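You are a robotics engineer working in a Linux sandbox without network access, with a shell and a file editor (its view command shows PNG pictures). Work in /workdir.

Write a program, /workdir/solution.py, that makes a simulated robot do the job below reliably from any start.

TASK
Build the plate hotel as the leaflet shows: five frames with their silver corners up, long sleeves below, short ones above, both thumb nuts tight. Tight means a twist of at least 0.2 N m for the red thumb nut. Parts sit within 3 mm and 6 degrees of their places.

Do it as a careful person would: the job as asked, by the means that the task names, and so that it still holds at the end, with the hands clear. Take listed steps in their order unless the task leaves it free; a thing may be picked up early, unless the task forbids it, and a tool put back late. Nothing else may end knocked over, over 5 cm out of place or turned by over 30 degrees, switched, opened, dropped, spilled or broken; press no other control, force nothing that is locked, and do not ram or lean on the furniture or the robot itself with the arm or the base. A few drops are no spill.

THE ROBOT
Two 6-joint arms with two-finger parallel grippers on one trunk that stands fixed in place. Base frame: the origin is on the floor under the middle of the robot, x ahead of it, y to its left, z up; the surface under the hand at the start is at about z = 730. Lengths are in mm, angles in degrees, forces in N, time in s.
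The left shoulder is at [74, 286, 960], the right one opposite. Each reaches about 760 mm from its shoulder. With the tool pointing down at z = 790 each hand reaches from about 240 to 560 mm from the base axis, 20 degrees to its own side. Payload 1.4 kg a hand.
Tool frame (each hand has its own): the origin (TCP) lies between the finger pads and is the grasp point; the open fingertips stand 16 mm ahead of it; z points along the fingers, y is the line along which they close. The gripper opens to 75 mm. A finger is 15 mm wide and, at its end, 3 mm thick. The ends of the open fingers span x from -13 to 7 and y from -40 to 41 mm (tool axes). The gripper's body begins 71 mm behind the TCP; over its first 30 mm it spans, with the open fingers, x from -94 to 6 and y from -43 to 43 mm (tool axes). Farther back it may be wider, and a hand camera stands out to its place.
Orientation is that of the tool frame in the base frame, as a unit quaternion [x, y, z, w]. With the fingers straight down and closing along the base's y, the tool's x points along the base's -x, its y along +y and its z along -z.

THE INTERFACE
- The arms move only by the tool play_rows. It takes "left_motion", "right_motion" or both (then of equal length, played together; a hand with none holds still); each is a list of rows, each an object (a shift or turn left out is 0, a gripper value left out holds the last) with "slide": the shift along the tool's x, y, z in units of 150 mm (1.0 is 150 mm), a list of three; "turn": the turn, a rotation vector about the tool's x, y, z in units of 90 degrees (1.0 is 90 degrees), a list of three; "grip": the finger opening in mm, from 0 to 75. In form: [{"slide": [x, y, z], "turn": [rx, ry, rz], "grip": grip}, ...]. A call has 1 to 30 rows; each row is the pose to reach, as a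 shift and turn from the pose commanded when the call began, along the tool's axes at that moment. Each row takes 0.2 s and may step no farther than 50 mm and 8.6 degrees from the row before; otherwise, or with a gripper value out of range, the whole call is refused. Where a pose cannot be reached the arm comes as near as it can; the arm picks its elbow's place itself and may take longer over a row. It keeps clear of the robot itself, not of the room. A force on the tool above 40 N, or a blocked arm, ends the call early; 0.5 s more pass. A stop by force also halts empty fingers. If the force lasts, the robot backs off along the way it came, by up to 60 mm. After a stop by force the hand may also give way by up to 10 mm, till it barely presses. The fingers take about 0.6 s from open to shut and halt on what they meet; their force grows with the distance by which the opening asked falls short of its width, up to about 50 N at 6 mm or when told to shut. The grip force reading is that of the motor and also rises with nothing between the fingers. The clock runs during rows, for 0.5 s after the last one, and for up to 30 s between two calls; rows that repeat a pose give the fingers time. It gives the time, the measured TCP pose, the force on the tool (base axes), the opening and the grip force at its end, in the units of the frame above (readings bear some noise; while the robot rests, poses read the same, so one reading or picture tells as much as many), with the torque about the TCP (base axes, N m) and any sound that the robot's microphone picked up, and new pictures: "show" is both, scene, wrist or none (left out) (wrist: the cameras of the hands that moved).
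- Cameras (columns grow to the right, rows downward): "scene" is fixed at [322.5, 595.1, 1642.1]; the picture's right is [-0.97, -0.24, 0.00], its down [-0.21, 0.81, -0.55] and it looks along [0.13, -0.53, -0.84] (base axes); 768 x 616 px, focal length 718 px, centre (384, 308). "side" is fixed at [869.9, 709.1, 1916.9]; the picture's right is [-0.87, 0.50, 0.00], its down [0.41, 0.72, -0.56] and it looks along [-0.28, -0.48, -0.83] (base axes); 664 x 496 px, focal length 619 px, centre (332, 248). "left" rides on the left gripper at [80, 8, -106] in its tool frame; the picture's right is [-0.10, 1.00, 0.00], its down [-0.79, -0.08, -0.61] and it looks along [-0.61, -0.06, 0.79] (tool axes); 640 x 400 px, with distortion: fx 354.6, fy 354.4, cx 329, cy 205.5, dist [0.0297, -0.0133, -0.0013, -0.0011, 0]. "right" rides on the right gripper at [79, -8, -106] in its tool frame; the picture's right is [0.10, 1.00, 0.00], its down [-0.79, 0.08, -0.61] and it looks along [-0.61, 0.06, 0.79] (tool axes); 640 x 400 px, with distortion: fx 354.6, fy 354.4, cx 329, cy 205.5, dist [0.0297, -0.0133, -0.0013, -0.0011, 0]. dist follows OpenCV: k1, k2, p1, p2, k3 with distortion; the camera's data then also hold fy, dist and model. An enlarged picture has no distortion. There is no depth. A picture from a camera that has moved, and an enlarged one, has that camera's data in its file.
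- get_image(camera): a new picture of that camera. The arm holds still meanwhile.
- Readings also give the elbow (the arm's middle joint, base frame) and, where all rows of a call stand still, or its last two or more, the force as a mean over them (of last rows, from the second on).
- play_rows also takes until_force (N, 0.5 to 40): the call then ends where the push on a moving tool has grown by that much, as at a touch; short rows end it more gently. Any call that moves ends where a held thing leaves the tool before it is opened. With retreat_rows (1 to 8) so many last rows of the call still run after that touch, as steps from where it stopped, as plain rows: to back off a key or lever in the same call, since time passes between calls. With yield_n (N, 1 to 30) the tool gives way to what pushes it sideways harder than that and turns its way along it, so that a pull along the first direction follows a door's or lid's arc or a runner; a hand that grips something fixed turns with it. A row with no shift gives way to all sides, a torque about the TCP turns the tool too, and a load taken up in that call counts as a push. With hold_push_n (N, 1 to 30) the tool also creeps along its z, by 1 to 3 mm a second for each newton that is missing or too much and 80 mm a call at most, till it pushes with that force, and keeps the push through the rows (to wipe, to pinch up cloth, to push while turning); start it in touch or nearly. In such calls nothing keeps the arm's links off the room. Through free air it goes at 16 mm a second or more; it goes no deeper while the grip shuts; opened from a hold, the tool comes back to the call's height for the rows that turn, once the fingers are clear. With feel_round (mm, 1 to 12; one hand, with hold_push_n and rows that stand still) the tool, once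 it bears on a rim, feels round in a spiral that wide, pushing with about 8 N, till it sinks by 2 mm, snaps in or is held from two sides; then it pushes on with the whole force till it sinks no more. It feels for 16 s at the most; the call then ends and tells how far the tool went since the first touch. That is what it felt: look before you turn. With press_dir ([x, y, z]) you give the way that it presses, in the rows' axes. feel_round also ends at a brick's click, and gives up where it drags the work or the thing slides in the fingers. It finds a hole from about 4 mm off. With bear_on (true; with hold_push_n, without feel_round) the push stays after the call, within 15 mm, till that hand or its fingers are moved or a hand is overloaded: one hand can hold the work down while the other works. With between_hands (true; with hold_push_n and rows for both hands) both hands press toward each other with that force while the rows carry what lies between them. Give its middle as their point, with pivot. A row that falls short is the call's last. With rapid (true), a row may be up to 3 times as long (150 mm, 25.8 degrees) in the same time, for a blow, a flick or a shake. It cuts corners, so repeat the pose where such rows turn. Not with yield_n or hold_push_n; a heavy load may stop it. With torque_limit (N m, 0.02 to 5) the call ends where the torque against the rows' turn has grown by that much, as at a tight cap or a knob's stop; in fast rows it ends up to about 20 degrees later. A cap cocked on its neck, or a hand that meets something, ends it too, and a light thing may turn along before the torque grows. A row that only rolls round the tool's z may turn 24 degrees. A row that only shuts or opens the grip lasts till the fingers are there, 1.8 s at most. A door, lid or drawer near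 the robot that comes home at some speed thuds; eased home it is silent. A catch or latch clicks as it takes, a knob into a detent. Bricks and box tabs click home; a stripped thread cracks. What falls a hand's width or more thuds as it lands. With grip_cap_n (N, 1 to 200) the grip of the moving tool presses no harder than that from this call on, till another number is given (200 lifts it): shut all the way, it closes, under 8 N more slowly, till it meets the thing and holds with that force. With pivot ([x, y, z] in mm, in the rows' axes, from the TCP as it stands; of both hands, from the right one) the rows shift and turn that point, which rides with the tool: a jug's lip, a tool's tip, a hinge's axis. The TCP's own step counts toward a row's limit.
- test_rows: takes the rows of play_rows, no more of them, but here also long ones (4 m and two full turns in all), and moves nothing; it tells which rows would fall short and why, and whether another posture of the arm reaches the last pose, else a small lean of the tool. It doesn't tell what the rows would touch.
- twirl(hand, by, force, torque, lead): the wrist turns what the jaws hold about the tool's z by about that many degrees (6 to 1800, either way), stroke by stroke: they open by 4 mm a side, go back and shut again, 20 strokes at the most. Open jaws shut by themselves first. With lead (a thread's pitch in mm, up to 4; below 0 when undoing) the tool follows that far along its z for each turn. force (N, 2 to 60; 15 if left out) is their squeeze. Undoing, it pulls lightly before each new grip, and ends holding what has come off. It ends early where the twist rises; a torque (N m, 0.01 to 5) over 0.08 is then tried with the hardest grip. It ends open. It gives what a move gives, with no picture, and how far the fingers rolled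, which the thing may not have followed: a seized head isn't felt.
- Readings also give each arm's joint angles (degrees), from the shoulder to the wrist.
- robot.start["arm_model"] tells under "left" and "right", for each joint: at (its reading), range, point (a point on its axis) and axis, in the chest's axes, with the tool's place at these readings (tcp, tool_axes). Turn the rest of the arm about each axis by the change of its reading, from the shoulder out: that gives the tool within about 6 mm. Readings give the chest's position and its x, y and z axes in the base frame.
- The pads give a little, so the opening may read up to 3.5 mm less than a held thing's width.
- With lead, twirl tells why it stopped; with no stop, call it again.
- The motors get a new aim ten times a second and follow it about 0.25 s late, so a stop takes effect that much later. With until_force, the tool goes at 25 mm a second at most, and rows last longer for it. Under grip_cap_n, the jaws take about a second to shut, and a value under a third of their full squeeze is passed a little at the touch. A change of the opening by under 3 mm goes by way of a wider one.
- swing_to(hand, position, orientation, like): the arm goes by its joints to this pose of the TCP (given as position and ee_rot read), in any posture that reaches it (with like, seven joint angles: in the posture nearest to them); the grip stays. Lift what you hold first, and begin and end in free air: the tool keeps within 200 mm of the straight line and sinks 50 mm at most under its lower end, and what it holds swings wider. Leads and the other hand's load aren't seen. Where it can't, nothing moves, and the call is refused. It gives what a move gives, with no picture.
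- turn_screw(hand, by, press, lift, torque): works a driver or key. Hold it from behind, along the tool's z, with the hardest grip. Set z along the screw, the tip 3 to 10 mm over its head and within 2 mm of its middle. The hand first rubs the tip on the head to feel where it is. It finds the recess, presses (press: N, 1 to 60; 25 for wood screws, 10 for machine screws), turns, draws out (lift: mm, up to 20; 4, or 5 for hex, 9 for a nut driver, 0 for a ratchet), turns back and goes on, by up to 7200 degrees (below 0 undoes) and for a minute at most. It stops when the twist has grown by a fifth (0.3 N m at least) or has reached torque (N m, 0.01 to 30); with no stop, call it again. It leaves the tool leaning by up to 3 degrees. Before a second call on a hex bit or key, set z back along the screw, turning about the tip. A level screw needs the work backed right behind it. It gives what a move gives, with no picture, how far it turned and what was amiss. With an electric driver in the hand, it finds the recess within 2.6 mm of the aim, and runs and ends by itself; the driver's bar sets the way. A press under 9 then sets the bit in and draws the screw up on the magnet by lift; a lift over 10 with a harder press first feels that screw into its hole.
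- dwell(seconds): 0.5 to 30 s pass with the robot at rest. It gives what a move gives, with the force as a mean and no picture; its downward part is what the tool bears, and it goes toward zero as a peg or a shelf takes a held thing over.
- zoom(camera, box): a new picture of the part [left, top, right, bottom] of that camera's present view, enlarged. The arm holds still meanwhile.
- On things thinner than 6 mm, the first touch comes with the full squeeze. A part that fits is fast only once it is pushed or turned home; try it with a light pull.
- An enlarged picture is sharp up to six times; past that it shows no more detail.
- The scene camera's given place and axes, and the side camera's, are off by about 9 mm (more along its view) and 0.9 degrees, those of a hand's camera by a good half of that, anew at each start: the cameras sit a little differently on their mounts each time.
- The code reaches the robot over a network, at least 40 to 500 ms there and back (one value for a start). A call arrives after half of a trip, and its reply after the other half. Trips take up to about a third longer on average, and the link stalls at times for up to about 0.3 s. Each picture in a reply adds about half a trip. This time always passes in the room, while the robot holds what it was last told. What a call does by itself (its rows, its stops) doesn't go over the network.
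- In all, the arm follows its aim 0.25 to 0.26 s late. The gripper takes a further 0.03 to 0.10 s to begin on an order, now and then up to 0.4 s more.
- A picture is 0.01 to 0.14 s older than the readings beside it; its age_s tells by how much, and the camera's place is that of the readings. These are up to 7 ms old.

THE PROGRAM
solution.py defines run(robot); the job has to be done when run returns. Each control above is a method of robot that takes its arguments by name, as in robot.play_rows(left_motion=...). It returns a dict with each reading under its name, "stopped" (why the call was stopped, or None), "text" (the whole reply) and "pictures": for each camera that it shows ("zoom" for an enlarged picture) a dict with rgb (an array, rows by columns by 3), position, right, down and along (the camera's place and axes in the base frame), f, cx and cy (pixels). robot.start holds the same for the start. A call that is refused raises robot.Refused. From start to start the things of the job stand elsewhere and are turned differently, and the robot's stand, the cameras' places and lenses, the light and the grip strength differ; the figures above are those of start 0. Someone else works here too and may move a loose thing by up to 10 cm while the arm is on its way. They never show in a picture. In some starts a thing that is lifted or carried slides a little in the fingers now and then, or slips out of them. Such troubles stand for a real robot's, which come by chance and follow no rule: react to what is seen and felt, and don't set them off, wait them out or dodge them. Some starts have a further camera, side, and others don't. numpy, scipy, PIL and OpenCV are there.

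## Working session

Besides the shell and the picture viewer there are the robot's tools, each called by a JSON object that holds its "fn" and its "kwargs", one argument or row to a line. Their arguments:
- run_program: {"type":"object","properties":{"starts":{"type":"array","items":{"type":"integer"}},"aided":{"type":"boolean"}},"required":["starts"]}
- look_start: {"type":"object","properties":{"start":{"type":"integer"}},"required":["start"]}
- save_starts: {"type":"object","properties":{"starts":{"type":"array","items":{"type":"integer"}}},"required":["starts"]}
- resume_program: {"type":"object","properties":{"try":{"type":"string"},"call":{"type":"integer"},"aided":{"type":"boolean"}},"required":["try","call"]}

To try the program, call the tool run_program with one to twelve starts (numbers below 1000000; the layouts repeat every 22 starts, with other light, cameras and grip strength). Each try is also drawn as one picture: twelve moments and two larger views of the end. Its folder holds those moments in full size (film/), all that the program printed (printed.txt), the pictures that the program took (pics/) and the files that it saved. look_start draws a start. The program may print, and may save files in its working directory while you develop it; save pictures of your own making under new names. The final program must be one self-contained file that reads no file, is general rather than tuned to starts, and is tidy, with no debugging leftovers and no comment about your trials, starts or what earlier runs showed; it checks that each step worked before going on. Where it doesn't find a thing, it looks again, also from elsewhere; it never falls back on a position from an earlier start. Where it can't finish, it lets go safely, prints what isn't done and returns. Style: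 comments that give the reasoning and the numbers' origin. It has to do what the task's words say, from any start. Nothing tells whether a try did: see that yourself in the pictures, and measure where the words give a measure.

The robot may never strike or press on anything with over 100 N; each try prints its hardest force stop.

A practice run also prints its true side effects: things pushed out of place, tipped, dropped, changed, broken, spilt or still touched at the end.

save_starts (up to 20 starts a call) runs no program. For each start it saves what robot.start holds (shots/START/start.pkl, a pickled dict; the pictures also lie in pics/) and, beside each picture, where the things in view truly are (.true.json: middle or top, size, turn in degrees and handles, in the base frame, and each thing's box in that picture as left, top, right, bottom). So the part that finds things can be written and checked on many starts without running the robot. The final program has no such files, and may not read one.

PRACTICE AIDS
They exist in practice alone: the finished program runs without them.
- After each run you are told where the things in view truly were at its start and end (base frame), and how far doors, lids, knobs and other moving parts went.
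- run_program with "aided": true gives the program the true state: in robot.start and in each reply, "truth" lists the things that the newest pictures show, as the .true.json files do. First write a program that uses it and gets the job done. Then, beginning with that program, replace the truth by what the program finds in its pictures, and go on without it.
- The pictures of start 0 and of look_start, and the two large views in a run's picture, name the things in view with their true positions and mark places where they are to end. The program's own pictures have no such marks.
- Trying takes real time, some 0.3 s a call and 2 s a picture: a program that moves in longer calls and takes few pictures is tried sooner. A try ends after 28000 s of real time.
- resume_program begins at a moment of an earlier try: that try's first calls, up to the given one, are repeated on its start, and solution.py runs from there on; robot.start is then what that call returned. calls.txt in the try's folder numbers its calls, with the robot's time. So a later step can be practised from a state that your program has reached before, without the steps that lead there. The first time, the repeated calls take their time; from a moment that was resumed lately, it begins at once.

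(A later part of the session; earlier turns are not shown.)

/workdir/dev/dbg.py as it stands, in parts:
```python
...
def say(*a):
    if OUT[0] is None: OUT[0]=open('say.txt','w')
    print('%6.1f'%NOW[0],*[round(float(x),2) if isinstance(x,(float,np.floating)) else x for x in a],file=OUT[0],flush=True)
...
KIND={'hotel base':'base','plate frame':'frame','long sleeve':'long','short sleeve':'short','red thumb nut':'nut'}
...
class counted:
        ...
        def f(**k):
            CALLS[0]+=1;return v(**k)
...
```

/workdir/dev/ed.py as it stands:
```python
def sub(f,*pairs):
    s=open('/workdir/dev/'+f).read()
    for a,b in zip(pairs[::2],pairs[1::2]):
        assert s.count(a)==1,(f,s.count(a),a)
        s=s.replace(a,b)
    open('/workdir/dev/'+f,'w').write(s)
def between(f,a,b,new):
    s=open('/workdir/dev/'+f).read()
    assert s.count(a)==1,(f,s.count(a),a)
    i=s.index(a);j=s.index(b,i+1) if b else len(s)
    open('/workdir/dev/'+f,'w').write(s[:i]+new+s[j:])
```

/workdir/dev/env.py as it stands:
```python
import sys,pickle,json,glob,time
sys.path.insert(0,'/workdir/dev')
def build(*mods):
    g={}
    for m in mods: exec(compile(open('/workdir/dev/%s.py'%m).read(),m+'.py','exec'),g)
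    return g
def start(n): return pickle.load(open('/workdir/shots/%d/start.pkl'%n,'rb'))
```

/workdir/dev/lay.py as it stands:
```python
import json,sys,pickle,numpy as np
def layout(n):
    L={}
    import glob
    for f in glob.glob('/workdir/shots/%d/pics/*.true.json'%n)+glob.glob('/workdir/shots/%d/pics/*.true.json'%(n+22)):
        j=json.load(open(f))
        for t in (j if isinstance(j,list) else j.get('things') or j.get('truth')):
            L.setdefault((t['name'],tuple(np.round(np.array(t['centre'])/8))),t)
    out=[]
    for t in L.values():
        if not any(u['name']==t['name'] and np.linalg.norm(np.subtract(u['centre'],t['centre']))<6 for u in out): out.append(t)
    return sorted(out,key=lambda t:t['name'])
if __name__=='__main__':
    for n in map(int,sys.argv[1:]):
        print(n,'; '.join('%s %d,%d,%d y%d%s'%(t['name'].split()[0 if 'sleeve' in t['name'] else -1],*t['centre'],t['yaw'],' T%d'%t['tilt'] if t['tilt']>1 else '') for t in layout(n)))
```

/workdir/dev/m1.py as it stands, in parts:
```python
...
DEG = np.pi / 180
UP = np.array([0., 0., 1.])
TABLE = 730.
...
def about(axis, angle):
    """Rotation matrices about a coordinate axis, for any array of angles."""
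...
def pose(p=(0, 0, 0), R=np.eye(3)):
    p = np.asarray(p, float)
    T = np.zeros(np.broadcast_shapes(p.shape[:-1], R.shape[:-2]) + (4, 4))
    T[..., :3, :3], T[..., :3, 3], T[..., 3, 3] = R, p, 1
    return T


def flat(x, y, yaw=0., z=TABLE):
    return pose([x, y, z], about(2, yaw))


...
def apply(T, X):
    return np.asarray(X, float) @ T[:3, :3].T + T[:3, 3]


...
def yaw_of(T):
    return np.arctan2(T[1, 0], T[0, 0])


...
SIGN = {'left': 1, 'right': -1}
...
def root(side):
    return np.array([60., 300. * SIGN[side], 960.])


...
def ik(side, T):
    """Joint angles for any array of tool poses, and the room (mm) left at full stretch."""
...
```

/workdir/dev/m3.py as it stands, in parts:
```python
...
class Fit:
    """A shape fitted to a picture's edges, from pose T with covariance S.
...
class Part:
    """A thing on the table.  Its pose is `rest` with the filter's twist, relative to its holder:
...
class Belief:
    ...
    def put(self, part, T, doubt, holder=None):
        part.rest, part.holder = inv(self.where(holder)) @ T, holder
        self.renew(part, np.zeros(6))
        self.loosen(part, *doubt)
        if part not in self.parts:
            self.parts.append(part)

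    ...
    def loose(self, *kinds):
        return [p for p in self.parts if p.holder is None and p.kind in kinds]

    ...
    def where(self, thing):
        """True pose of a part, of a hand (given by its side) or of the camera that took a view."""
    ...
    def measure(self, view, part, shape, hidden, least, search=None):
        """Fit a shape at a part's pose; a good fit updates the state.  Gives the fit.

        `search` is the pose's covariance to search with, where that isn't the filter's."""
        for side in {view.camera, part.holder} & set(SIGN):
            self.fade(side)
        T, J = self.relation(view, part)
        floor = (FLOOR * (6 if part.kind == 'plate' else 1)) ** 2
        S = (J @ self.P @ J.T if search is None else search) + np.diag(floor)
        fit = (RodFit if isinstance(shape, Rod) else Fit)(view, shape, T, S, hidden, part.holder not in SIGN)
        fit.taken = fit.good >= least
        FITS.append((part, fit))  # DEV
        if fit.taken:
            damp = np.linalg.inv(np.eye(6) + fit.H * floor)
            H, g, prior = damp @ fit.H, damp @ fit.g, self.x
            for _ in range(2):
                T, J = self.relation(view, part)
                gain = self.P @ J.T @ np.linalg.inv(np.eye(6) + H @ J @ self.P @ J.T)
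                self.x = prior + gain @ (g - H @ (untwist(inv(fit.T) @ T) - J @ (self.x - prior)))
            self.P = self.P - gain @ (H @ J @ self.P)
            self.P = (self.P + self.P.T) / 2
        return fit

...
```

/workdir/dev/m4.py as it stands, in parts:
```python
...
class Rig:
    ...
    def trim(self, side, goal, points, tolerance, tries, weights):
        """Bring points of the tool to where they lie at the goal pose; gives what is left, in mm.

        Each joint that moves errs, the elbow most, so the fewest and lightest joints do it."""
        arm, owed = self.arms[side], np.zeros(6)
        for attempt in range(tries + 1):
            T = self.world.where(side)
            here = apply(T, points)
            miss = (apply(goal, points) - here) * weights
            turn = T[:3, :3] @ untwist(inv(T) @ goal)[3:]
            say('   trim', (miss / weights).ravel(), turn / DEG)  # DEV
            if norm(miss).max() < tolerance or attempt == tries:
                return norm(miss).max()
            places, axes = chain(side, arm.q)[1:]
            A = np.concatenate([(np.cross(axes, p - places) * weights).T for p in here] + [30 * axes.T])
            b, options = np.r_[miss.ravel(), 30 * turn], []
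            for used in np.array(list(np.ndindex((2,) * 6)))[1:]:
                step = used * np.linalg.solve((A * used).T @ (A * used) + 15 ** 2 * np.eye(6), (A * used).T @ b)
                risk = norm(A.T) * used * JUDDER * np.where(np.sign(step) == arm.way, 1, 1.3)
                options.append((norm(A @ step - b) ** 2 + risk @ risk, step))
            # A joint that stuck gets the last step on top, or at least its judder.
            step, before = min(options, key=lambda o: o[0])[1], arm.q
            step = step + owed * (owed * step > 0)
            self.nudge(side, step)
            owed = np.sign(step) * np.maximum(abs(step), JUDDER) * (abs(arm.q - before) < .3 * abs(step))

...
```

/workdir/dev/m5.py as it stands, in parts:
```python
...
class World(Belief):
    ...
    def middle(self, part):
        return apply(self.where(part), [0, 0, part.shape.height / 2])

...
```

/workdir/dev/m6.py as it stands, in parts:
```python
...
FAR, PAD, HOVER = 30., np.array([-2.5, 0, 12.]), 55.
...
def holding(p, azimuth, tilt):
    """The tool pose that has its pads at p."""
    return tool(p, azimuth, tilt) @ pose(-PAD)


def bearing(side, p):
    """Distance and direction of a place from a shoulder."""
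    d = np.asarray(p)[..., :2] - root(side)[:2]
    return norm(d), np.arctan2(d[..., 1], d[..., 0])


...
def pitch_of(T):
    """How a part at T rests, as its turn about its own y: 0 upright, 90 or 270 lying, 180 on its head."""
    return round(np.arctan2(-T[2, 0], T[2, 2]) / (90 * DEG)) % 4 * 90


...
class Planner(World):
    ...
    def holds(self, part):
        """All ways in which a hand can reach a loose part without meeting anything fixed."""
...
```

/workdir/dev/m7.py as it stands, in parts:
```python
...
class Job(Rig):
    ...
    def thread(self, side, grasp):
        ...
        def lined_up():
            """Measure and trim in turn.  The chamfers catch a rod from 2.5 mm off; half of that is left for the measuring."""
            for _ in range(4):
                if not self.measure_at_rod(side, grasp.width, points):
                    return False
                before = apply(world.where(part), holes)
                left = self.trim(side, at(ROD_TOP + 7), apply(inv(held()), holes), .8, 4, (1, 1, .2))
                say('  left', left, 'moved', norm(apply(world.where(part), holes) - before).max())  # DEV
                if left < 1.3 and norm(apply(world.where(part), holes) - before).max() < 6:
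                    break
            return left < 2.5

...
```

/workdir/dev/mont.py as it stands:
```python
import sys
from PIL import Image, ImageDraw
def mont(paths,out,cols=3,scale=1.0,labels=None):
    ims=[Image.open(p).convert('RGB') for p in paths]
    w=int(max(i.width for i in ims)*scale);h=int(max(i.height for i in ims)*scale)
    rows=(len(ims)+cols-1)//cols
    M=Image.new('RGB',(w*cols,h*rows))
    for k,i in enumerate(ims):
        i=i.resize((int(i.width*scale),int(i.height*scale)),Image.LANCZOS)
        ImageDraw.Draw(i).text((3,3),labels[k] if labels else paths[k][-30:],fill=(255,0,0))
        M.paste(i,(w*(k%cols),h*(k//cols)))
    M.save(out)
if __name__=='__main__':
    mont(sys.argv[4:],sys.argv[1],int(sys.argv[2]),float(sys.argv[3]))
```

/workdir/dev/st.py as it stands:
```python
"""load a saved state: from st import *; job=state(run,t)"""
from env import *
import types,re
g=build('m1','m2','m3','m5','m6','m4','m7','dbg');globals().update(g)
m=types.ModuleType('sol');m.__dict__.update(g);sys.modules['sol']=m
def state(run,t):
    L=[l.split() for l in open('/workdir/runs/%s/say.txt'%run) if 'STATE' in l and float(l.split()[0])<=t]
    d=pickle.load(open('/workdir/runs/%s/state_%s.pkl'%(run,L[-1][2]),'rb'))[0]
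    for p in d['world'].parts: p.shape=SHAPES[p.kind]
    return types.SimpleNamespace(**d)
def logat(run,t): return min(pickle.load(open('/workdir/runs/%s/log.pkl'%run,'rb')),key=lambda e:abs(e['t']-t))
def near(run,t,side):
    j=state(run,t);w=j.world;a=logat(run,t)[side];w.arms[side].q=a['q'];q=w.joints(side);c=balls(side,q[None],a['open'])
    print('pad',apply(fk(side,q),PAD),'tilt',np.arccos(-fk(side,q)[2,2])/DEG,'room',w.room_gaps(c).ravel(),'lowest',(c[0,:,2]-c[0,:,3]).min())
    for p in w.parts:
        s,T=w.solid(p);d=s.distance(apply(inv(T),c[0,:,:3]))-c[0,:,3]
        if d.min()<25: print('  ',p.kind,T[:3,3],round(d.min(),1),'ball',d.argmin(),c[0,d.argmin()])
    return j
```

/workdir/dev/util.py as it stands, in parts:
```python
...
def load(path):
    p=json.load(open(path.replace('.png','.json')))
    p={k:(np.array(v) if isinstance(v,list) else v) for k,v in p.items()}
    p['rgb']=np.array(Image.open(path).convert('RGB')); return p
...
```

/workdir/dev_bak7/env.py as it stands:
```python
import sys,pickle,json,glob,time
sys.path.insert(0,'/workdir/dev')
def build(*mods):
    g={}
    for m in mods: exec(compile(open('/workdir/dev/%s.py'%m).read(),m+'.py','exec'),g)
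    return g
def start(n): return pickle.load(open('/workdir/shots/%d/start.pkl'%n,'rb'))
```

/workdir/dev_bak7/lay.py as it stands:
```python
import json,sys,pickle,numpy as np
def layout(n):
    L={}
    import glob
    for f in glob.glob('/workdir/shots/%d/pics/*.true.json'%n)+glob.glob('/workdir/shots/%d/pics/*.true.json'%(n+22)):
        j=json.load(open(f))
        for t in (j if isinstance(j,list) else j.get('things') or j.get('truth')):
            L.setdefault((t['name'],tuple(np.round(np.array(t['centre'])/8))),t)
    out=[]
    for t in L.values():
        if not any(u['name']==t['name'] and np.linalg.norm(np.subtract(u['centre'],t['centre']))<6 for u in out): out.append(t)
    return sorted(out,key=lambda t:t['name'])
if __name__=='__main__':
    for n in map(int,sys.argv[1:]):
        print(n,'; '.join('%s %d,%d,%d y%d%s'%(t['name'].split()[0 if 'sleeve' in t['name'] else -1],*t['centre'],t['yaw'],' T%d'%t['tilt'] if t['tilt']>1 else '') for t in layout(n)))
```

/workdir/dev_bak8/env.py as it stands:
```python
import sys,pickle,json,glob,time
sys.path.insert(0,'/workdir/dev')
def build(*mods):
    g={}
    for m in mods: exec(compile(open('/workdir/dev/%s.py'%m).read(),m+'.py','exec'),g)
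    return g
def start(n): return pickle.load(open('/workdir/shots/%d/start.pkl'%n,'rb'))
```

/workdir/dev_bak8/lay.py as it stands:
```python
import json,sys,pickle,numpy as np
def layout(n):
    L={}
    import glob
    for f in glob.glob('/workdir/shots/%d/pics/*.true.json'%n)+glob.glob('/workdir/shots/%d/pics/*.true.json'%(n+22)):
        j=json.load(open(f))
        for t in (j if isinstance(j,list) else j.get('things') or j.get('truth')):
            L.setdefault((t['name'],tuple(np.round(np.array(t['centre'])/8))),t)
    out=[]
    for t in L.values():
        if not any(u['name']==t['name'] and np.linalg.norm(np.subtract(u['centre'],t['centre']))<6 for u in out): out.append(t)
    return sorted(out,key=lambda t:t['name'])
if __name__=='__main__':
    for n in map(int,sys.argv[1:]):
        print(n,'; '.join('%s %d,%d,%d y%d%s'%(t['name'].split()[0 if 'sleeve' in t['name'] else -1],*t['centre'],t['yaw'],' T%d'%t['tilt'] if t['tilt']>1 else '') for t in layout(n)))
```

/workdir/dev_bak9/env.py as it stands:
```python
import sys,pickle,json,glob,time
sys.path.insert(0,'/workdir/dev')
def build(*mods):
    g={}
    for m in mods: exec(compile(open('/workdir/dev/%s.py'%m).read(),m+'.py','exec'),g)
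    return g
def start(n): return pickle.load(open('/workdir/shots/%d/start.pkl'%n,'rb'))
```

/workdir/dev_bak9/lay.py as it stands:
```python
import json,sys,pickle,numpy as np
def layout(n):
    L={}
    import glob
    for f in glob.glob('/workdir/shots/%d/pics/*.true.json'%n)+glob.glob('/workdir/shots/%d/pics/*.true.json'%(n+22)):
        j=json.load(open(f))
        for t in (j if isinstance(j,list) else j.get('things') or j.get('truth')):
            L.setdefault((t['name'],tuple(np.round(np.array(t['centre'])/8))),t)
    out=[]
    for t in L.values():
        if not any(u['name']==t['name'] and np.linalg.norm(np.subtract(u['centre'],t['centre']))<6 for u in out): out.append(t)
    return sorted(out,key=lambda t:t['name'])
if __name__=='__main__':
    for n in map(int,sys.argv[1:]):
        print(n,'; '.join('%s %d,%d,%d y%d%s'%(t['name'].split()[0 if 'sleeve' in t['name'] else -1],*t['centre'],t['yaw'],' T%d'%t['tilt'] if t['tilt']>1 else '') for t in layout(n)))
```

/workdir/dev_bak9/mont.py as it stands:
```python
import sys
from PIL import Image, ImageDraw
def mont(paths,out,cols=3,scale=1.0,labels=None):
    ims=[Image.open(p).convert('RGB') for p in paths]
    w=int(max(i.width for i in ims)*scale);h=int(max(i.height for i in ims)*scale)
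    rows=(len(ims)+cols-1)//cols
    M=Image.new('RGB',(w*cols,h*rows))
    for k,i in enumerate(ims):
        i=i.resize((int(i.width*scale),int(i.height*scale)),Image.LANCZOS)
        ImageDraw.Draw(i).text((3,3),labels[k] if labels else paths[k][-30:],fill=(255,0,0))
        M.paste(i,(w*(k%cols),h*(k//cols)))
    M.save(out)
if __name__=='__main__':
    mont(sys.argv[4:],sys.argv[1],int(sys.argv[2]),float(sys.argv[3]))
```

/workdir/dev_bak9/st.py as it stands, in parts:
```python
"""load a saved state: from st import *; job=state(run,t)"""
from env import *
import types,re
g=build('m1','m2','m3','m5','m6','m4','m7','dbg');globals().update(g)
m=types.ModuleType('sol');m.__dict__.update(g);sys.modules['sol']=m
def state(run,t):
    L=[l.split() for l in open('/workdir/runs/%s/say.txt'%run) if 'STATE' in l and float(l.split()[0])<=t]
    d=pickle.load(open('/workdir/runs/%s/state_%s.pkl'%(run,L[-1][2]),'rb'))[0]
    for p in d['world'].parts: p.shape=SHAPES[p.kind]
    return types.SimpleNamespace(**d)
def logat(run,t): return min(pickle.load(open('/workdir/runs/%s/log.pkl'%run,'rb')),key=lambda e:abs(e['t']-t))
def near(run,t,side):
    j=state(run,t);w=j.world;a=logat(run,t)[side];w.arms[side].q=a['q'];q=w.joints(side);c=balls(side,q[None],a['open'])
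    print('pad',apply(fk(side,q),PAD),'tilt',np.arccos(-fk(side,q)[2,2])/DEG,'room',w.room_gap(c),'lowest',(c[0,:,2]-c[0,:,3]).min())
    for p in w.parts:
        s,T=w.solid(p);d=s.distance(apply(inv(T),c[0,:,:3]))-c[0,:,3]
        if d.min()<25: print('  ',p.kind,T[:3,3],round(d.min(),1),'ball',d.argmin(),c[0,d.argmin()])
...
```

```bash
cd /workdir/dev; export OMP_NUM_THREADS=1; sed -n 138,152p ../runs/022_start65/say.txt | cut -c1-260;  sed -n 222,234p ../runs/022_start65/say.txt | cut -c1-260
python3 - <<'EOF'
from st import *
j=state('022_start65',524);w=j.world
for p in w.parts: print(p.kind,p.holder is not None,w.middle(p),w.where(p)[:3,2])
p=[p for p in w.loose('long') if abs(w.where(p)[2,2])<.7][0]
H=w.holds(p);print(len(H))
for h in H[:10]: print(h.side,h.cost,h.grasp.tilt/DEG,pitch_of(h.stance),h.shut_in,[b.kind for b in h.blockers])
EOF
```

```text
 310.1 STATE 182 3 True
 310.1     pic 57 scene  ba!0.55/0.26
 310.1 station 0 [443.69  22.54] 89.88 0.24 best 0.24 stay 0.24 []
 310.1 take frame right [ 397.2  -257.81  730.08] cost 6.6 tilt 34.0 width 47 pitch 0
 322.6     pic 58 right  fi0.97/1.00 |base [-11.3   -7.56   0.11  -0.14]
 322.6   way up frame 0.74 0.58
 327.0    trim [-6.71  0.31 -5.04] [0.05 1.8  0.21]
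 328.4    trim [-5.63  0.1  -4.04] [0.02 1.69 0.18]
 330.9    trim [-1.24 -0.07 -2.05] [ 0.26  0.47 -0.5 ]
 332.0    trim [-1.24  0.08 -1.64] [ 0.25  0.45 -0.39]
 333.2   shut 0.0
 333.2 MISHAP the fingers missed the frame
 333.2 STATE 194 3 False
 339.6 STATE 198 3 True
 339.6     pic 59 scene  ba!0.51/0.75 ba!0.51/0.75 fr!0.00/1.00 fr!0.12/1.00 ba!0.51/0.69
 445.1 STATE 267 5 True
 445.1     pic 83 scene  ba!0.50/0.29
 445.1 station 0 [444.99  26.59] 89.57 0.86 best 0.86 stay 0.86 []
 445.1 take long right [636.3   47.52 728.62] cost 15.02 tilt 56.0 width 18.0 pitch 0
 455.8     pic 84 right  fi0.91/1.00
 460.8    trim [-16.73   7.   -20.13] [-0.55  3.62  0.95]
 463.9    trim [-14.1    4.12 -18.91] [-3.56  2.47 -0.49]
 467.5    trim [-17.59   6.92 -19.9 ] [-0.81  3.52  0.69]
 469.7    trim [-17.41   6.72 -19.12] [-0.85  3.12  0.8 ]
 469.7 MISHAP the fingers do not get round the long sleeve
 469.7 STATE 278 5 False
 478.1 STATE 283 5 True
 478.1     pic 85 scene  ba!0.00/0.59 fr!0.00/0.88 fr!0.08/0.88 lo!0.24/1.00
plate False [296.85  26.39 733.02] [0. 0. 1.]
long True [469.53 185.14 775.11] [-0.  0.  1.]
long True [469.4  185.2  826.68] [-0.  0.  1.]
long True [421.6   23.46 774.54] [-0. -0.  1.]
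short False [223.91  54.98 741.91] [-0.03  0.01  1.  ]
short False [332.24 123.42 748.07] [-0.01 -0.01  1.  ]
short False [ 341.13 -138.32  742.05] [-0. -0.  1.]
nut False [ 304.47 -185.89  738.19] [-0.  0.  1.]
nut False [302.84 -98.3  737.94] [-0.01 -0.    1.  ]
base False [446.19 104.26 736.99] [0. 0. 1.]
frame False [272.26 284.03 736.03] [-0.  0.  1.]
frame True [446.25 104.2  750.84] [-0. -0.  1.]
frame True [445.91 104.24 802.5 ] [ 0. -0.  1.]
frame False [ 577.83 -212.33  735.86] [0. 0. 1.]
short False [221.85 -99.8  741.99] [-0.03  0.01  1.  ]
frame False [ 340.32 -312.9   736.02] [-0.  0.  1.]
long False [617.39  38.27 738.58] [ 0.89  0.46 -0.  ]
0
```

```bash
cd /workdir/dev; export OMP_NUM_THREADS=1; cat > reach.py <<'EOF'
from st import *
from lay import layout
j=state('022_start65',100);w=j.world
for k in w.slots: w.x[w.slots[k]]*=0
w.parts=[];w.failed_holds=[]
def ok(kind,T,side=None):
    p=Part(kind);w.parts=[];w.put(p,T,(0,));H=[h for h in w.holds(p) if side in(None,h.side)];return H
def rmax(f):
    a,b=450,900
    for _ in range(8):
        m=(a+b)/2
        if f(m): a=m
        else: b=m
    return a
if __name__=='__main__':
    print('frame',[(y,round(rmax(lambda r:ok('frame',flat(60+r,-300,y*DEG),'right')))) for y in range(0,180,10)])
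    print('long',rmax(lambda r:ok('long',flat(60+r,-300),'right')),'short',rmax(lambda r:ok('short',flat(60+r,-300),'right')),'nut',rmax(lambda r:ok('nut',flat(60+r,-300),'right')))
    print('lying',[(y,round(rmax(lambda r:ok('long',pose([60+r,-300,TABLE+9],about(2,y*DEG)@about(1,np.pi/2))@pose(-20*UP),'right')))) for y in range(0,180,15)])
    for n in range(22):
        out=[]
        for t in layout(n):
            k=KIND[t['name']];c=np.array(t['centre'],float)
            if k=='base' or min(bearing(s,c)[0] for s in SIGN)<560: continue
            best=-99
            for s in SIGN:
                r0,a=bearing(s,c)
                if r0<800: best=max(best,rmax(lambda r:ok(k,flat(*(root(s)[:2]+r*np.array([np.cos(a),np.sin(a)])),t['yaw']*DEG),s))-r0)
            s=min(SIGN,key=lambda s:bearing(s,c)[0])
            if best<70: out.append('%s(%d,%d r%d rel%d) %d'%(k,*c[:2],bearing(s,c)[0],(t['yaw']-bearing(s,c)[1]/DEG)%180,best))
        print(n,*out)
EOF
python3 reach.py
```

```text
frame [(0, 735), (10, 742), (20, 740), (30, 729), (40, 733), (50, 735), (60, 731), (70, 721), (80, 708), (90, 694), (100, 708), (110, 721), (120, 731), (130, 735), (140, 733), (150, 729), (160, 740), (170, 742)]
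long 759.375 short 713.671875 nut 697.8515625
lying [(0, 652), (15, 649), (30, 636), (45, 615), (60, 598), (75, 550), (90, 526), (105, 550), (120, 598), (135, 615), (150, 636), (165, 649)]
0
1 frame(756,-170 r708 rel120) 23
2 short(678,59 r663 rel98) 50
3 frame(747,-194 r695 rel170) 44
4 long(751,-75 r726 rel58) 32 frame(757,-284 r697 rel160) 42 short(692,3 r698 rel146) 15
5
6
7 frame(775,-189 r723 rel37) 5 short(690,31 r685 rel138) 28
8 frame(768,-211 r713 rel61) 15
9
10
11
12
13
14 frame(748,-245 r690 rel133) 44
15 frame(764,-141 r721 rel8) 18
16
17 short(656,42 r649 rel120) 64
18
19 frame(745,-332 r685 rel60) 45
20 frame(720,-284 r660 rel84) 41
21
```

```bash
cd /workdir/dev; export OMP_NUM_THREADS=1; cat lay.py | head -20; python3 - <<'EOF'
import json,glob,numpy as np,pickle
from env import *
for n in range(18):
    out=[]
    for s in (n,n+22):
        T=json.load(open(glob.glob('/workdir/shots/%d/**/*scene.true.json'%s,recursive=True)[0]))
        T=T if isinstance(T,list) else T.get('things',T)
        b=[t for t in T if 'base' in t['name']][0];out.append(np.r_[b['centre'][:2],b['yaw']])
    print(n,out[0],np.round(out[1]-out[0],1))
EOF
grep -n "MISHAP\|take\|fetch\|station\|drag" ../runs/022_start51/say.txt | cut -c1-220 | tail -22; grep -i "frame" ../runs/022_start51/printed.txt | head
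```

```text
import json,sys,pickle,numpy as np
def layout(n):
    L={}
    import glob
    for f in glob.glob('/workdir/shots/%d/pics/*.true.json'%n)+glob.glob('/workdir/shots/%d/pics/*.true.json'%(n+22)):
        j=json.load(open(f))
        for t in (j if isinstance(j,list) else j.get('things') or j.get('truth')):
            L.setdefault((t['name'],tuple(np.round(np.array(t['centre'])/8))),t)
    out=[]
    for t in L.values():
        if not any(u['name']==t['name'] and np.linalg.norm(np.subtract(u['centre'],t['centre']))<6 for u in out): out.append(t)
    return sorted(out,key=lambda t:t['name'])
if __name__=='__main__':
    for n in map(int,sys.argv[1:]):
        print(n,'; '.join('%s %d,%d,%d y%d%s'%(t['name'].split()[0 if 'sleeve' in t['name'] else -1],*t['centre'],t['yaw'],' T%d'%t['tilt'] if t['tilt']>1 else '') for t in layout(n)))
0 [638.  54.  76.] [0. 0. 0.]
1 [555.  30. -90.] [0. 0. 0.]
2 [523.  40. -87.] [0. 0. 0.]
3 [496. -67. -87.] [0. 0. 0.]
4 [602.  -1. -86.] [0. 0. 0.]
5 [ 596.   32. -125.] [0. 0. 0.]
6 [498.  18. -86.] [0. 0. 0.]
7 [565.  26. -79.] [0. 0. 0.]
8 [590.   7.  94.] [0. 0. 0.]
9 [454.   6. -90.] [0. 0. 0.]
10 [568.  -3. -91.] [0. 0. 0.]
11 [480. -31. -90.] [0. 0. 0.]
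12 [583.  40.  -9.] [0. 0. 0.]
13 [595. -96.  89.] [0. 0. 0.]
14 [598.   6. -96.] [0. 0. 0.]
15 [581.  67.  32.] [0. 0. 0.]
16 [582. -12.  26.] [0. 0. 0.]
17 [496. -51. -82.] [0. 0. 0.]
274: 600.9 take frame left [510.55 292.51 730.02] cost 46.31 tilt 39.98 width 47 pitch 0
313: 668.4 station 0 [525.43   3.5 ] 89.59 14.86 best 14.86 stay 14.86 []
314: 668.4 take short left [328.45  -1.96 730.25] cost 1.67 tilt 38.0 width 18.0 pitch 0
338: 717.9 station 0 [525.76   3.67] 90.08 15.24 best 15.24 stay 15.24 []
339: 717.9 fetch to [ 460. -160.  730.] -45.0 0
340: 717.9 take short left [691.03  50.28 729.39] cost 36.9 tilt 54.0 width 18.0 pitch 0
349: 755.3 station 0 [526.06   3.41] 90.09 15.44 best 15.44 stay 15.44 []
350: 755.3 take short right [ 462.61 -162.89  730.06] cost 1.58 tilt 38.0 width 18.0 pitch 0
372: 802.9 station 0 [525.41   2.71] 89.19 14.78 best 14.78 stay 14.78 []
373: 802.9 MISHAP a frame cannot be fetched
377: 814.8 station 0 [525.72   2.93] 89.27 15.11 best 15.11 stay 15.11 []
378: 814.8 MISHAP a frame cannot be fetched
382: 819.2 station 0 [525.92   2.98] 89.34 15.26 best 15.26 stay 15.26 []
383: 819.2 MISHAP a frame cannot be fetched
387: 819.2 station 0 [526.06   3.  ] 89.38 15.36 best 15.36 stay 15.36 []
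388: 819.2 MISHAP a frame cannot be fetched
392: 819.2 station 0 [526.14   3.01] 89.42 15.42 best 15.42 stay 15.42 []
393: 819.2 MISHAP a frame cannot be fetched
397: 819.2 station 0 [526.21   3.02] 89.45 15.46 best 15.46 stay 15.46 []
398: 819.2 MISHAP a frame cannot be fetched
402: 819.2 station 0 [526.26   3.03] 89.47 15.5 best 15.5 stay 15.5 []
403: 819.2 MISHAP a frame cannot be fetched
At 423 s: the frame is not seen in the hand.
At 803 s: a frame cannot be fetched.
At 815 s: a frame cannot be fetched.
At 819 s: a frame cannot be fetched.
At 822 s: a frame cannot be fetched.
At 826 s: a frame cannot be fetched.
At 829 s: a frame cannot be fetched.
At 832 s: a frame cannot be fetched.
Not done: frame (part 13 of 15) not fitted; thumb nut (part 14 of 15) not fitted; thumb nut (part 15 of 15) not fitted; left thumb nut not tight; right thumb nut not tight.
```

```bash
cd /workdir/runs; grep -h -A9 "take frame.*width \(16\|31\)" 02[012]_start*/say.txt | grep "take\|shut\|MISHAP\|pic.* fr" | cut -c1-200 | head -60
```

```text
 726.1 take frame right [ 717.07 -211.05  729.9 ] cost 13.04 tilt 44.96 width 16 pitch 0
 742.5   shut 15.4 49.7
 745.9     pic 136 right  fr0.75/0.65 |base [  1.92 -10.49   0.18  -0.52]
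 700.4 take frame right [ 772.56 -143.39  729.84] cost 26.51 tilt 49.96 width 16 pitch 0
 719.4   shut 15.4 57.8
 722.8     pic 148 right  fr0.71/0.92 |base [ 8.93  0.11  0.12 -0.53] |frame [10.14  0.34  0.12  0.75]
 464.5 take frame right [317.   193.51 730.  ] cost 8.44 tilt 39.99 width 16 pitch 0
 482.4   shut 15.1 59.0
 485.5     pic 107 right  fr0.98/0.68 |base [-5.06 -6.38  0.16 -0.96] |frame [-3.64 -2.96  4.71 -1.14]
 490.3 MISHAP stopped in row 6 (right hand): the held thing left the tool; the commanded pose is now the measured one
 636.5 take frame right [ 739.01 -203.27  729.82] cost 15.72 tilt 49.96 width 16 pitch 0
 652.9   shut 15.3 59.1
 656.2 MISHAP the frame has slipped out
 663.9 take frame right [ 747.15 -225.91  729.5 ] cost 22.32 tilt 44.88 width 16 pitch 0
 676.3   shut 15.3 58.9
 679.5     pic 149 right  fr0.88/0.70 |base [-4.41 -6.3   0.16 -1.09] |frame [ -7.57 -12.16   1.67  -1.24]
 723.6 take frame right [291.88 263.69 730.05] cost 9.46 tilt 39.99 width 16 pitch 0
 741.6   shut 15.2 56.7
 745.0     pic 147 right  fr0.99/0.67 |base [11.04 -7.12  0.65 -0.16] |frame [12.66 -3.65  3.09 -1.36]
 566.8 take frame right [331.66 235.13 730.06] cost 9.69 tilt 40.0 width 16 pitch 0
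 587.2   shut 15.1 56.9
 590.6     pic 107 right  fr0.95/0.73 |base [-0.36  5.32  0.89 -0.51] |frame [-3.66  3.96  1.03 -0.06]
 727.1 take frame right [ 709.33 -276.75  729.88] cost 11.69 tilt 39.97 width 16 pitch 0
 744.4   shut 15.1 57.0
 747.9     pic 135 right  fr0.97/0.72 |base [0.85 5.88 0.79 0.1 ] |frame [ 0.03  6.34 -0.09  0.57]
 774.0 take frame right [322.24 246.62 730.16] cost 8.98 tilt 39.99 width 16 pitch 0
 797.1   shut 15.1 51.1
 800.8     pic 155 right  fr0.98/0.66 |base [-5.55  4.03  0.38  0.85] |frame [-11.42   3.67   2.12   0.54]
 989.7 take frame right [ 683.62 -219.06  729.81] cost 10.09 tilt 39.94 width 16 pitch 0
1009.8   shut 15.1 50.7
1013.5     pic 195 right  fr0.97/0.57 |base [-4.7   4.29  0.47  0.69] |frame [-5.64  5.07 -0.41  0.06]
 582.7 take frame left [317.73 305.37 730.07] cost 11.81 tilt 27.99 width 16 pitch 0
 605.7   shut 15.1 51.0
 609.5     pic 113 left  fr0.99/0.49 |base [  2.13 -11.03   0.74  -1.35] |frame [ 9.11 -3.83  0.6  -1.64]
 770.8 take frame right [ 662.56 -299.6   729.82] cost 9.25 tilt 39.99 width 16 pitch 0
 789.6   shut 15.4 51.0
 793.0     pic 149 right  fr0.99/0.56 |base [  1.82 -11.01   0.78  -1.36]
```

```bash
cd /workdir/dev; export OMP_NUM_THREADS=1; python3 - <<'EOF'
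from reach import *
for y in (0,20,30,37,45,60,75,90):
    r=rmax(lambda r:ok('frame',flat(60+r,-300,y*DEG),'right'));h=ok('frame',flat(60+r,-300,y*DEG),'right')[0];g=h.grasp
    print(y,round(r),'pad',apply(g.coming,PAD),'w',g.width,'open',g.opening,'tilt',round(g.tilt/DEG),'pad r',bearing('right',apply(h.pose,PAD))[0].round(),'q',ik('right',h.pose)[0]/DEG)
for t in (45,50,52,54,56,60,65,70):
    print(t,round(rmax(lambda r:ik('right',holding((60+r,-300,TABLE+10),0,t*DEG))[1]>2.5)),end='; ')
j=state('022_start51',810);w=j.world
print()
for p in w.parts:
    if p.holder is None: print(p.kind,w.middle(p),yaw_of(w.where(p))/DEG)
print({k:w.x[i]/DEG for k,i in w.slots.items() if isinstance(k,tuple) and k[1]=='zero'})
EOF
grep -h "|base" ../runs/022_start51/say.txt | tail -3 | cut -c1-200
```

```text
0 735 pad [38. 39. 10.] w 16 open 34.0 tilt 50 pad r 698.0 q [ -3.8   85.69 -61.48  15.84  -2.91  -2.45]
20 740 pad [-38.  39.  10.] w 16 open 34.0 tilt 50 pad r 691.0 q [ -1.36  86.67 -63.92  19.27 -16.2  -14.11]
30 729 pad [-38.  39.  10.] w 16 open 34.0 tilt 50 pad r 677.0 q [ -3.95  84.75 -60.69  21.27 -25.33 -23.4 ]
37 729 pad [75.5  0.  11. ] w 47 open 70.33333333333333 tilt 50 pad r 671.0 q [  2.04  84.58 -60.95  23.59  28.85  27.54]
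45 735 pad [75.5  0.  11. ] w 47 open 70.33333333333333 tilt 50 pad r 683.0 q [ -0.01  85.29 -61.71  20.23  21.8   19.61]
60 731 pad [75.5  0.  11. ] w 47 open 70.33333333333333 tilt 50 pad r 697.0 q [ -3.78  85.75 -61.9   16.61   7.81   6.61]
75 714 pad [75.5  0.  11. ] w 47 open 70.33333333333333 tilt 50 pad r 698.0 q [ -7.3   86.45 -63.32  17.16  -6.35  -5.36]
90 694 pad [75.5  0.  11. ] w 47 open 65.0 tilt 50 pad r 698.0 q [ -7.36  86.67 -63.76  17.32  -5.63  -4.75]
45 682; 50 700; 52 705; 54 712; 56 717; 60 728; 65 738; 70 747; 
plate [410.4   40.14 733.  ] 91.75996525276321
base [525.4    2.71 737.89] 89.19457068751764
frame [ 783.81 -168.26  735.8 ] 48.23222737452392
nut [ 505.9  -390.79  738.17] -0.027595925919018605
nut [ 576.26 -313.91  737.8 ] -0.05841289656229124
{('left', 'zero'): array([ 1.23, -0.73,  0.87,  1.54, -1.64, -0.76]), ('right', 'zero'): array([ 2.35, -1.68,  1.08, -2.67,  2.48,  2.71])}
 788.8     pic 129 left obs sh0.99/0.41 |base [ 3.69 13.3   0.62  1.92] |short [ 5.75 12.34  1.02 -0.36]
 788.8     pic 130 left zoom sh1.00/0.45 rod1.00/1.00 |base [ 3.13 12.62  0.83  1.64] |short [ 6.19 12.54  1.01  0.14]
 802.9     pic 131 left confirm sh0.99/0.86 |base [ 2.33 12.23  0.89  1.39]
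```

```bash
cd /workdir/runs; grep -h -B9 "do not get round" 02[12]_start*/say.txt | grep "take\|trim\|MISHAP" | cut -c1-200 | head -70
```

```text
 714.6 take frame right [ 523.05 -341.14  729.99] cost 6.06 tilt 40.0 width 47 pitch 0
 722.8    trim [ -4.97 -13.68 -10.62] [-0.84  1.   -2.29]
 724.3    trim [ -4.98 -13.68 -10.4 ] [-0.84  0.99 -2.3 ]
 726.9    trim [ -6.17 -12.25  -9.54] [-0.67  1.51 -2.17]
 729.9    trim [ -6.37 -11.09  -8.61] [-0.54  1.47 -2.  ]
 729.9 MISHAP the fingers do not get round the frame
 736.0 take frame right [ 524.33 -341.09  729.51] cost 46.98 tilt 39.75 width 47 pitch 0
 745.2    trim [ -1.5  -16.83 -10.72] [-1.54  0.03 -1.63]
 747.2    trim [ -2.03 -16.91 -11.06] [-1.67  0.16 -1.57]
 750.4    trim [ -4.3  -15.37  -9.98] [-1.7   0.79 -1.04]
 754.1    trim [ -9.23 -13.01  -9.49] [-1.53  2.26 -0.62]
 754.1 MISHAP the fingers do not get round the frame
 760.3 take frame right [ 524.62 -341.78  729.32] cost 87.66 tilt 39.97 width 47 pitch 0
 769.6    trim [ -1.81 -23.07  -7.37] [-2.72 -0.09 -2.59]
 771.6    trim [ -1.85 -23.06  -7.2 ] [-2.76 -0.08 -2.52]
 774.7    trim [ -2.19 -21.57  -7.04] [-2.64  0.11 -2.4 ]
 779.1    trim [ -3.3  -19.22  -6.39] [-2.48  0.53 -2.14]
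 779.1 MISHAP the fingers do not get round the frame
 784.1 take frame right [ 526.17 -343.02  729.15] cost 129.07 tilt 40.21 width 47 pitch 0
 793.3    trim [ -3.98 -24.6  -11.09] [-2.26  0.42 -2.9 ]
 795.3    trim [ -3.99 -24.58 -11.11] [-2.3   0.44 -2.81]
 798.4    trim [ -5.43 -23.09 -10.17] [-2.15  0.84 -2.65]
 802.8    trim [ -8.05 -20.74  -9.98] [-2.26  1.58 -1.97]
 802.8 MISHAP the fingers do not get round the frame
 512.4 take frame left [510.03 210.65 729.95] cost 6.31 tilt 39.99 width 47 pitch 0
 530.4    trim [-4.33 -0.36 -6.  ] [-0.14  1.22 -0.27]
 531.8    trim [-4.34 -0.31 -5.9 ] [-0.16  1.22 -0.2 ]
 533.6    trim [-4.39 -0.42 -5.85] [-0.07  1.16 -0.35]
 535.8    trim [-4.35 -0.97 -5.52] [-0.17  1.14 -0.38]
 535.8 MISHAP the fingers do not get round the frame
 692.0 take frame right [ 459.57 -442.3   730.15] cost 5.53 tilt 33.82 width 47 pitch 0
 702.4    trim [  2.68 -11.75  -7.82] [-1.02 -1.04 -2.4 ]
 705.1    trim [ 0.99 -8.98 -7.37] [-0.08 -0.92 -1.42]
 709.3    trim [ 0.  -8.5 -6.3] [ 0.12 -0.65 -1.53]
 714.9    trim [-1.11 -8.02 -5.46] [ 0.27 -0.36 -1.52]
 714.9 MISHAP the fingers do not get round the frame
 758.3 take frame right [ 463.06 -445.84  730.96] cost 43.92 tilt 34.06 width 47 pitch 0
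 771.7    trim [ -8.4  -15.05  -9.4 ] [-0.73  1.15 -3.49]
 773.3    trim [ -8.45 -15.04  -9.5 ] [-0.71  1.13 -3.58]
 775.8    trim [ -8.32 -13.33  -8.75] [-0.63  1.25 -3.36]
 779.4    trim [ -7.38 -11.36  -7.88] [-0.58  1.21 -3.19]
 779.4 MISHAP the fingers do not get round the frame
 784.6 take frame right [ 460.67 -449.37  729.33] cost 51.55 tilt 50.09 width 47 pitch 0
 794.2    trim [-9.48 -9.22 -9.1 ] [ 0.74  2.16 -3.21]
 795.8    trim [-11.26  -8.99  -9.11] [ 1.    2.65 -3.53]
 800.2    trim [-9.   -4.68 -7.28] [ 2.24  1.43 -1.41]
 803.4    trim [-1.13 -7.31  0.21] [ 1.44 -1.1  -0.56]
 803.4 MISHAP the fingers do not get round the frame
 809.1 take frame right [ 460.33 -448.46  729.42] cost 86.4 tilt 33.89 width 47 pitch 0
 818.0    trim [ -4.02 -16.2  -10.01] [-1.27  0.23 -3.24]
 820.2    trim [ -3.87 -15.98  -9.96] [-1.26  0.24 -3.24]
 824.0    trim [ -3.71 -13.78  -8.91] [-1.16  0.39 -2.98]
 829.0    trim [ -3.9  -11.64  -7.58] [-0.94  0.56 -2.92]
 829.0 MISHAP the fingers do not get round the frame
 167.7 take frame right [ 483.98 -379.57  729.99] cost 7.15 tilt 40.26 width 47 pitch 0
 184.8    trim [ 3.12 -0.97  1.06] [-0.22 -0.75 -0.08]
 186.0    trim [ 2.68 -0.91  0.86] [-0.21 -0.59 -0.05]
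 187.7    trim [ 2.69 -0.9   0.71] [-0.18 -0.62 -0.14]
 189.7    trim [-4.49  0.92 -2.95] [ 0.27  1.27 -0.11]
 189.7 MISHAP the fingers do not get round the frame
 129.3 take short left [671.28  66.99 729.44] cost 49.8 tilt 54.0 width 18.0 pitch 0
 148.2    trim [-2.42  0.5   0.81] [0.13 0.58 0.11]
 149.9    trim [-2.33  0.84  0.13] [ 0.43 -0.   -0.49]
 151.1    trim [ 2.7  -0.45  4.29] [-0.04 -1.07 -0.18]
 152.8    trim [-0.6   0.35  8.88] [ 0.24  0.07 -0.17]
 152.8 MISHAP the fingers do not get round the short sleeve
 378.0 take frame right [ 499.45 -349.66  730.07] cost 6.47 tilt 40.0 width 47 pitch 0
 395.1    trim [ 3.49 -0.47  0.91] [-0.33 -0.75  0.31]
 396.5    trim [ 3.19 -0.52  0.57] [-0.34 -0.61  0.33]
 398.3    trim [ 1.97 -0.06 -0.37] [-0.23 -0.38  0.31]
```

```bash
cd /workdir/dev; export OMP_NUM_THREADS=1
python3 - <<'EOF'
from ed import *
# fix 5
sub('m3.py','''        fit = (RodFit if isinstance(shape, Rod) else Fit)(view, shape, T, S, hidden, part.holder not in SIGN)
''','''        fit = (RodFit if isinstance(shape, Rod) else Fit)(view, shape, T, S, hidden, part.holder not in SIGN)
        if fit.good < least and part.holder in SIGN:
            # The search may have caught on a like part behind the held one.
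            fit = Fit(view, shape, T, S / 9, hidden, False)
''')
# fix 7: weights as a matrix
sub('m4.py','''            miss = (apply(goal, points) - here) * weights
''','''            miss = (apply(goal, points) - here) @ weights.T
''',"say('   trim', (miss / weights).ravel(), turn / DEG)","say('   trim', (apply(goal, points) - here).ravel(), turn / DEG)",
"[(np.cross(axes, p - places) * weights).T for p in here]","[weights @ np.cross(axes, p - places).T for p in here]",
'gives what is left, in mm.','gives what is left, in mm times the weights.')
sub('m7.py','.8, 4, (1, 1, .2))','.8, 4, np.diag([1, 1, .2]))')
EOF
sed -n '/^ 50[0-9]/,/^ 540/p' ../runs/022_start64/say.txt | cut -c1-200 | head -40; cd ../runs/022_start64; rm -f /tmp/m.png; python3 ../../dev/mont.py /tmp/m.png 2 .5 d107* d111* d115* d119*
```

```text
 506.1     pic 104 left  sh1.00/0.53 |short [ 1.07  6.26  0.59 -0.34]
 506.1     pic 105 left rod sh!0.00/0.84 rod0.75/1.00 |short [ 1.26  6.65  0.65 -0.37]
 506.1     pic 106 right obs sh1.00/0.40 |short [-0.85  7.68  0.88  0.17]
 506.1     pic 107 right zoom sh1.00/0.45 rod!0.00/0.66 |short [-0.8   7.72  0.74  0.32]
 514.5     pic 108 left  sh1.00/0.53 |short [-0.54  8.23  0.21  0.2 ]
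 514.5     pic 109 left rod sh!0.00/0.84 rod0.62/1.00 |short [-0.6   8.13  0.19  0.21]
 514.5     pic 110 right obs sh1.00/0.36 |short [-1.38  7.96  0.53  0.09]
 514.5     pic 111 right zoom sh1.00/0.45 rod!0.00/0.67 |short [-1.47  8.05  0.49 -0.1 ]
 522.8     pic 112 left  sh1.00/0.53 |short [-0.16  7.82  1.23 -0.12]
 522.8     pic 113 left rod sh!0.00/0.84 rod0.88/1.00 |short [-0.16  7.83  1.23 -0.12]
 522.8     pic 114 right obs sh0.99/0.36 |short [ 0.27  7.39  1.18 -0.3 ]
 522.8     pic 115 right zoom sh0.99/0.41 rod!0.00/0.66 |short [ 0.38  7.34  1.09 -0.47]
 531.5     pic 116 left  sh1.00/0.53 |short [ 0.45  7.02  0.19 -0.21]
 531.5     pic 117 left rod sh!0.00/0.84 rod0.75/1.00 |short [ 0.48  7.07  0.19 -0.21]
 531.5     pic 118 right obs sh1.00/0.53 |short [-0.96  7.22  0.47 -0.04]
 531.5     pic 119 right zoom sh1.00/0.59 rod!0.00/0.64 |short [-1.01  7.27  0.41 -0.32]
 534.5 MISHAP the short sleeve does not go on its rod
 534.5 STATE 344 8 False
 551.2     pic 120 left  fi0.97/1.00
 555.3 STATE 354 8 True
 555.3     pic 121 scene  ba!0.00/0.62
 555.3 station 0 [578.26  -2.61] 89.82 63.09 best 63.09 stay 63.09 []
 555.3 take short left [336.59  30.98 730.37] cost 3.87 tilt 38.0 width 18.0 pitch 0
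 561.9     pic 122 left  fi0.99/1.00 |base [-0.49  7.49  0.68  0.84]
 565.9    trim [ 1.13 -1.91  1.48] [-0.53 -0.23  0.02]
 566.9    trim [-0.35  0.13  0.07] [ 0.12 -0.01 -0.46]
 567.9   shut 16.8 58.4
 571.4     pic 123 left  sh1.00/0.53 |base [-0.49  7.49  0.68  0.84] |short [-1.78  2.11  1.31  0.11]
 580.8     pic 124 left  sh1.00/0.53 |base [-0.49  7.49  0.68  0.84] |short [-0.07  6.58  0.76  0.51]
 580.8     pic 125 left rod sh0.95/0.84 rod0.88/1.00 |base [-0.38  7.7   0.68  0.78] |short [-0.13  6.5   0.75  0.51]
 580.8     pic 126 right obs sh0.99/0.48 sh0.99/0.36 |base [-0.14  7.1   0.61  0.64] |short [-0.42  6.34  1.11  0.81]
 580.8     pic 127 right zoom sh1.00/0.41 rod1.00/0.67 |base [-0.21  7.01  0.61  0.66] |short [-0.37  6.15  1.18  0.59]
 580.8    trim [1.98 0.83 2.43] [-0.19 -0.56  0.  ]
 582.6    trim [1.46 0.99 3.02] [-0.29 -0.36  0.02]
 583.6    trim [1.13 1.59 1.79] [-0.16 -0.06  0.  ]
 584.8    trim [-0.31 -1.93  2.41] [-1.02  0.14 -0.64]
 585.8    trim [ 0.1  -1.28  1.69] [-0.81  0.14 -0.44]
 585.8   left 1.33 moved 2.92
 585.8     pic 128 left  sh1.00/0.53 |base [-0.18  6.98  0.61  0.64] |short [-1.24  6.25  1.41 -0.2 ]
 585.8     pic 129 left rod sh0.95/0.84 rod1.00/1.00 |base [-0.45  6.74  0.61  0.47] |short [-1.2   6.42  1.28 -0.17]
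```

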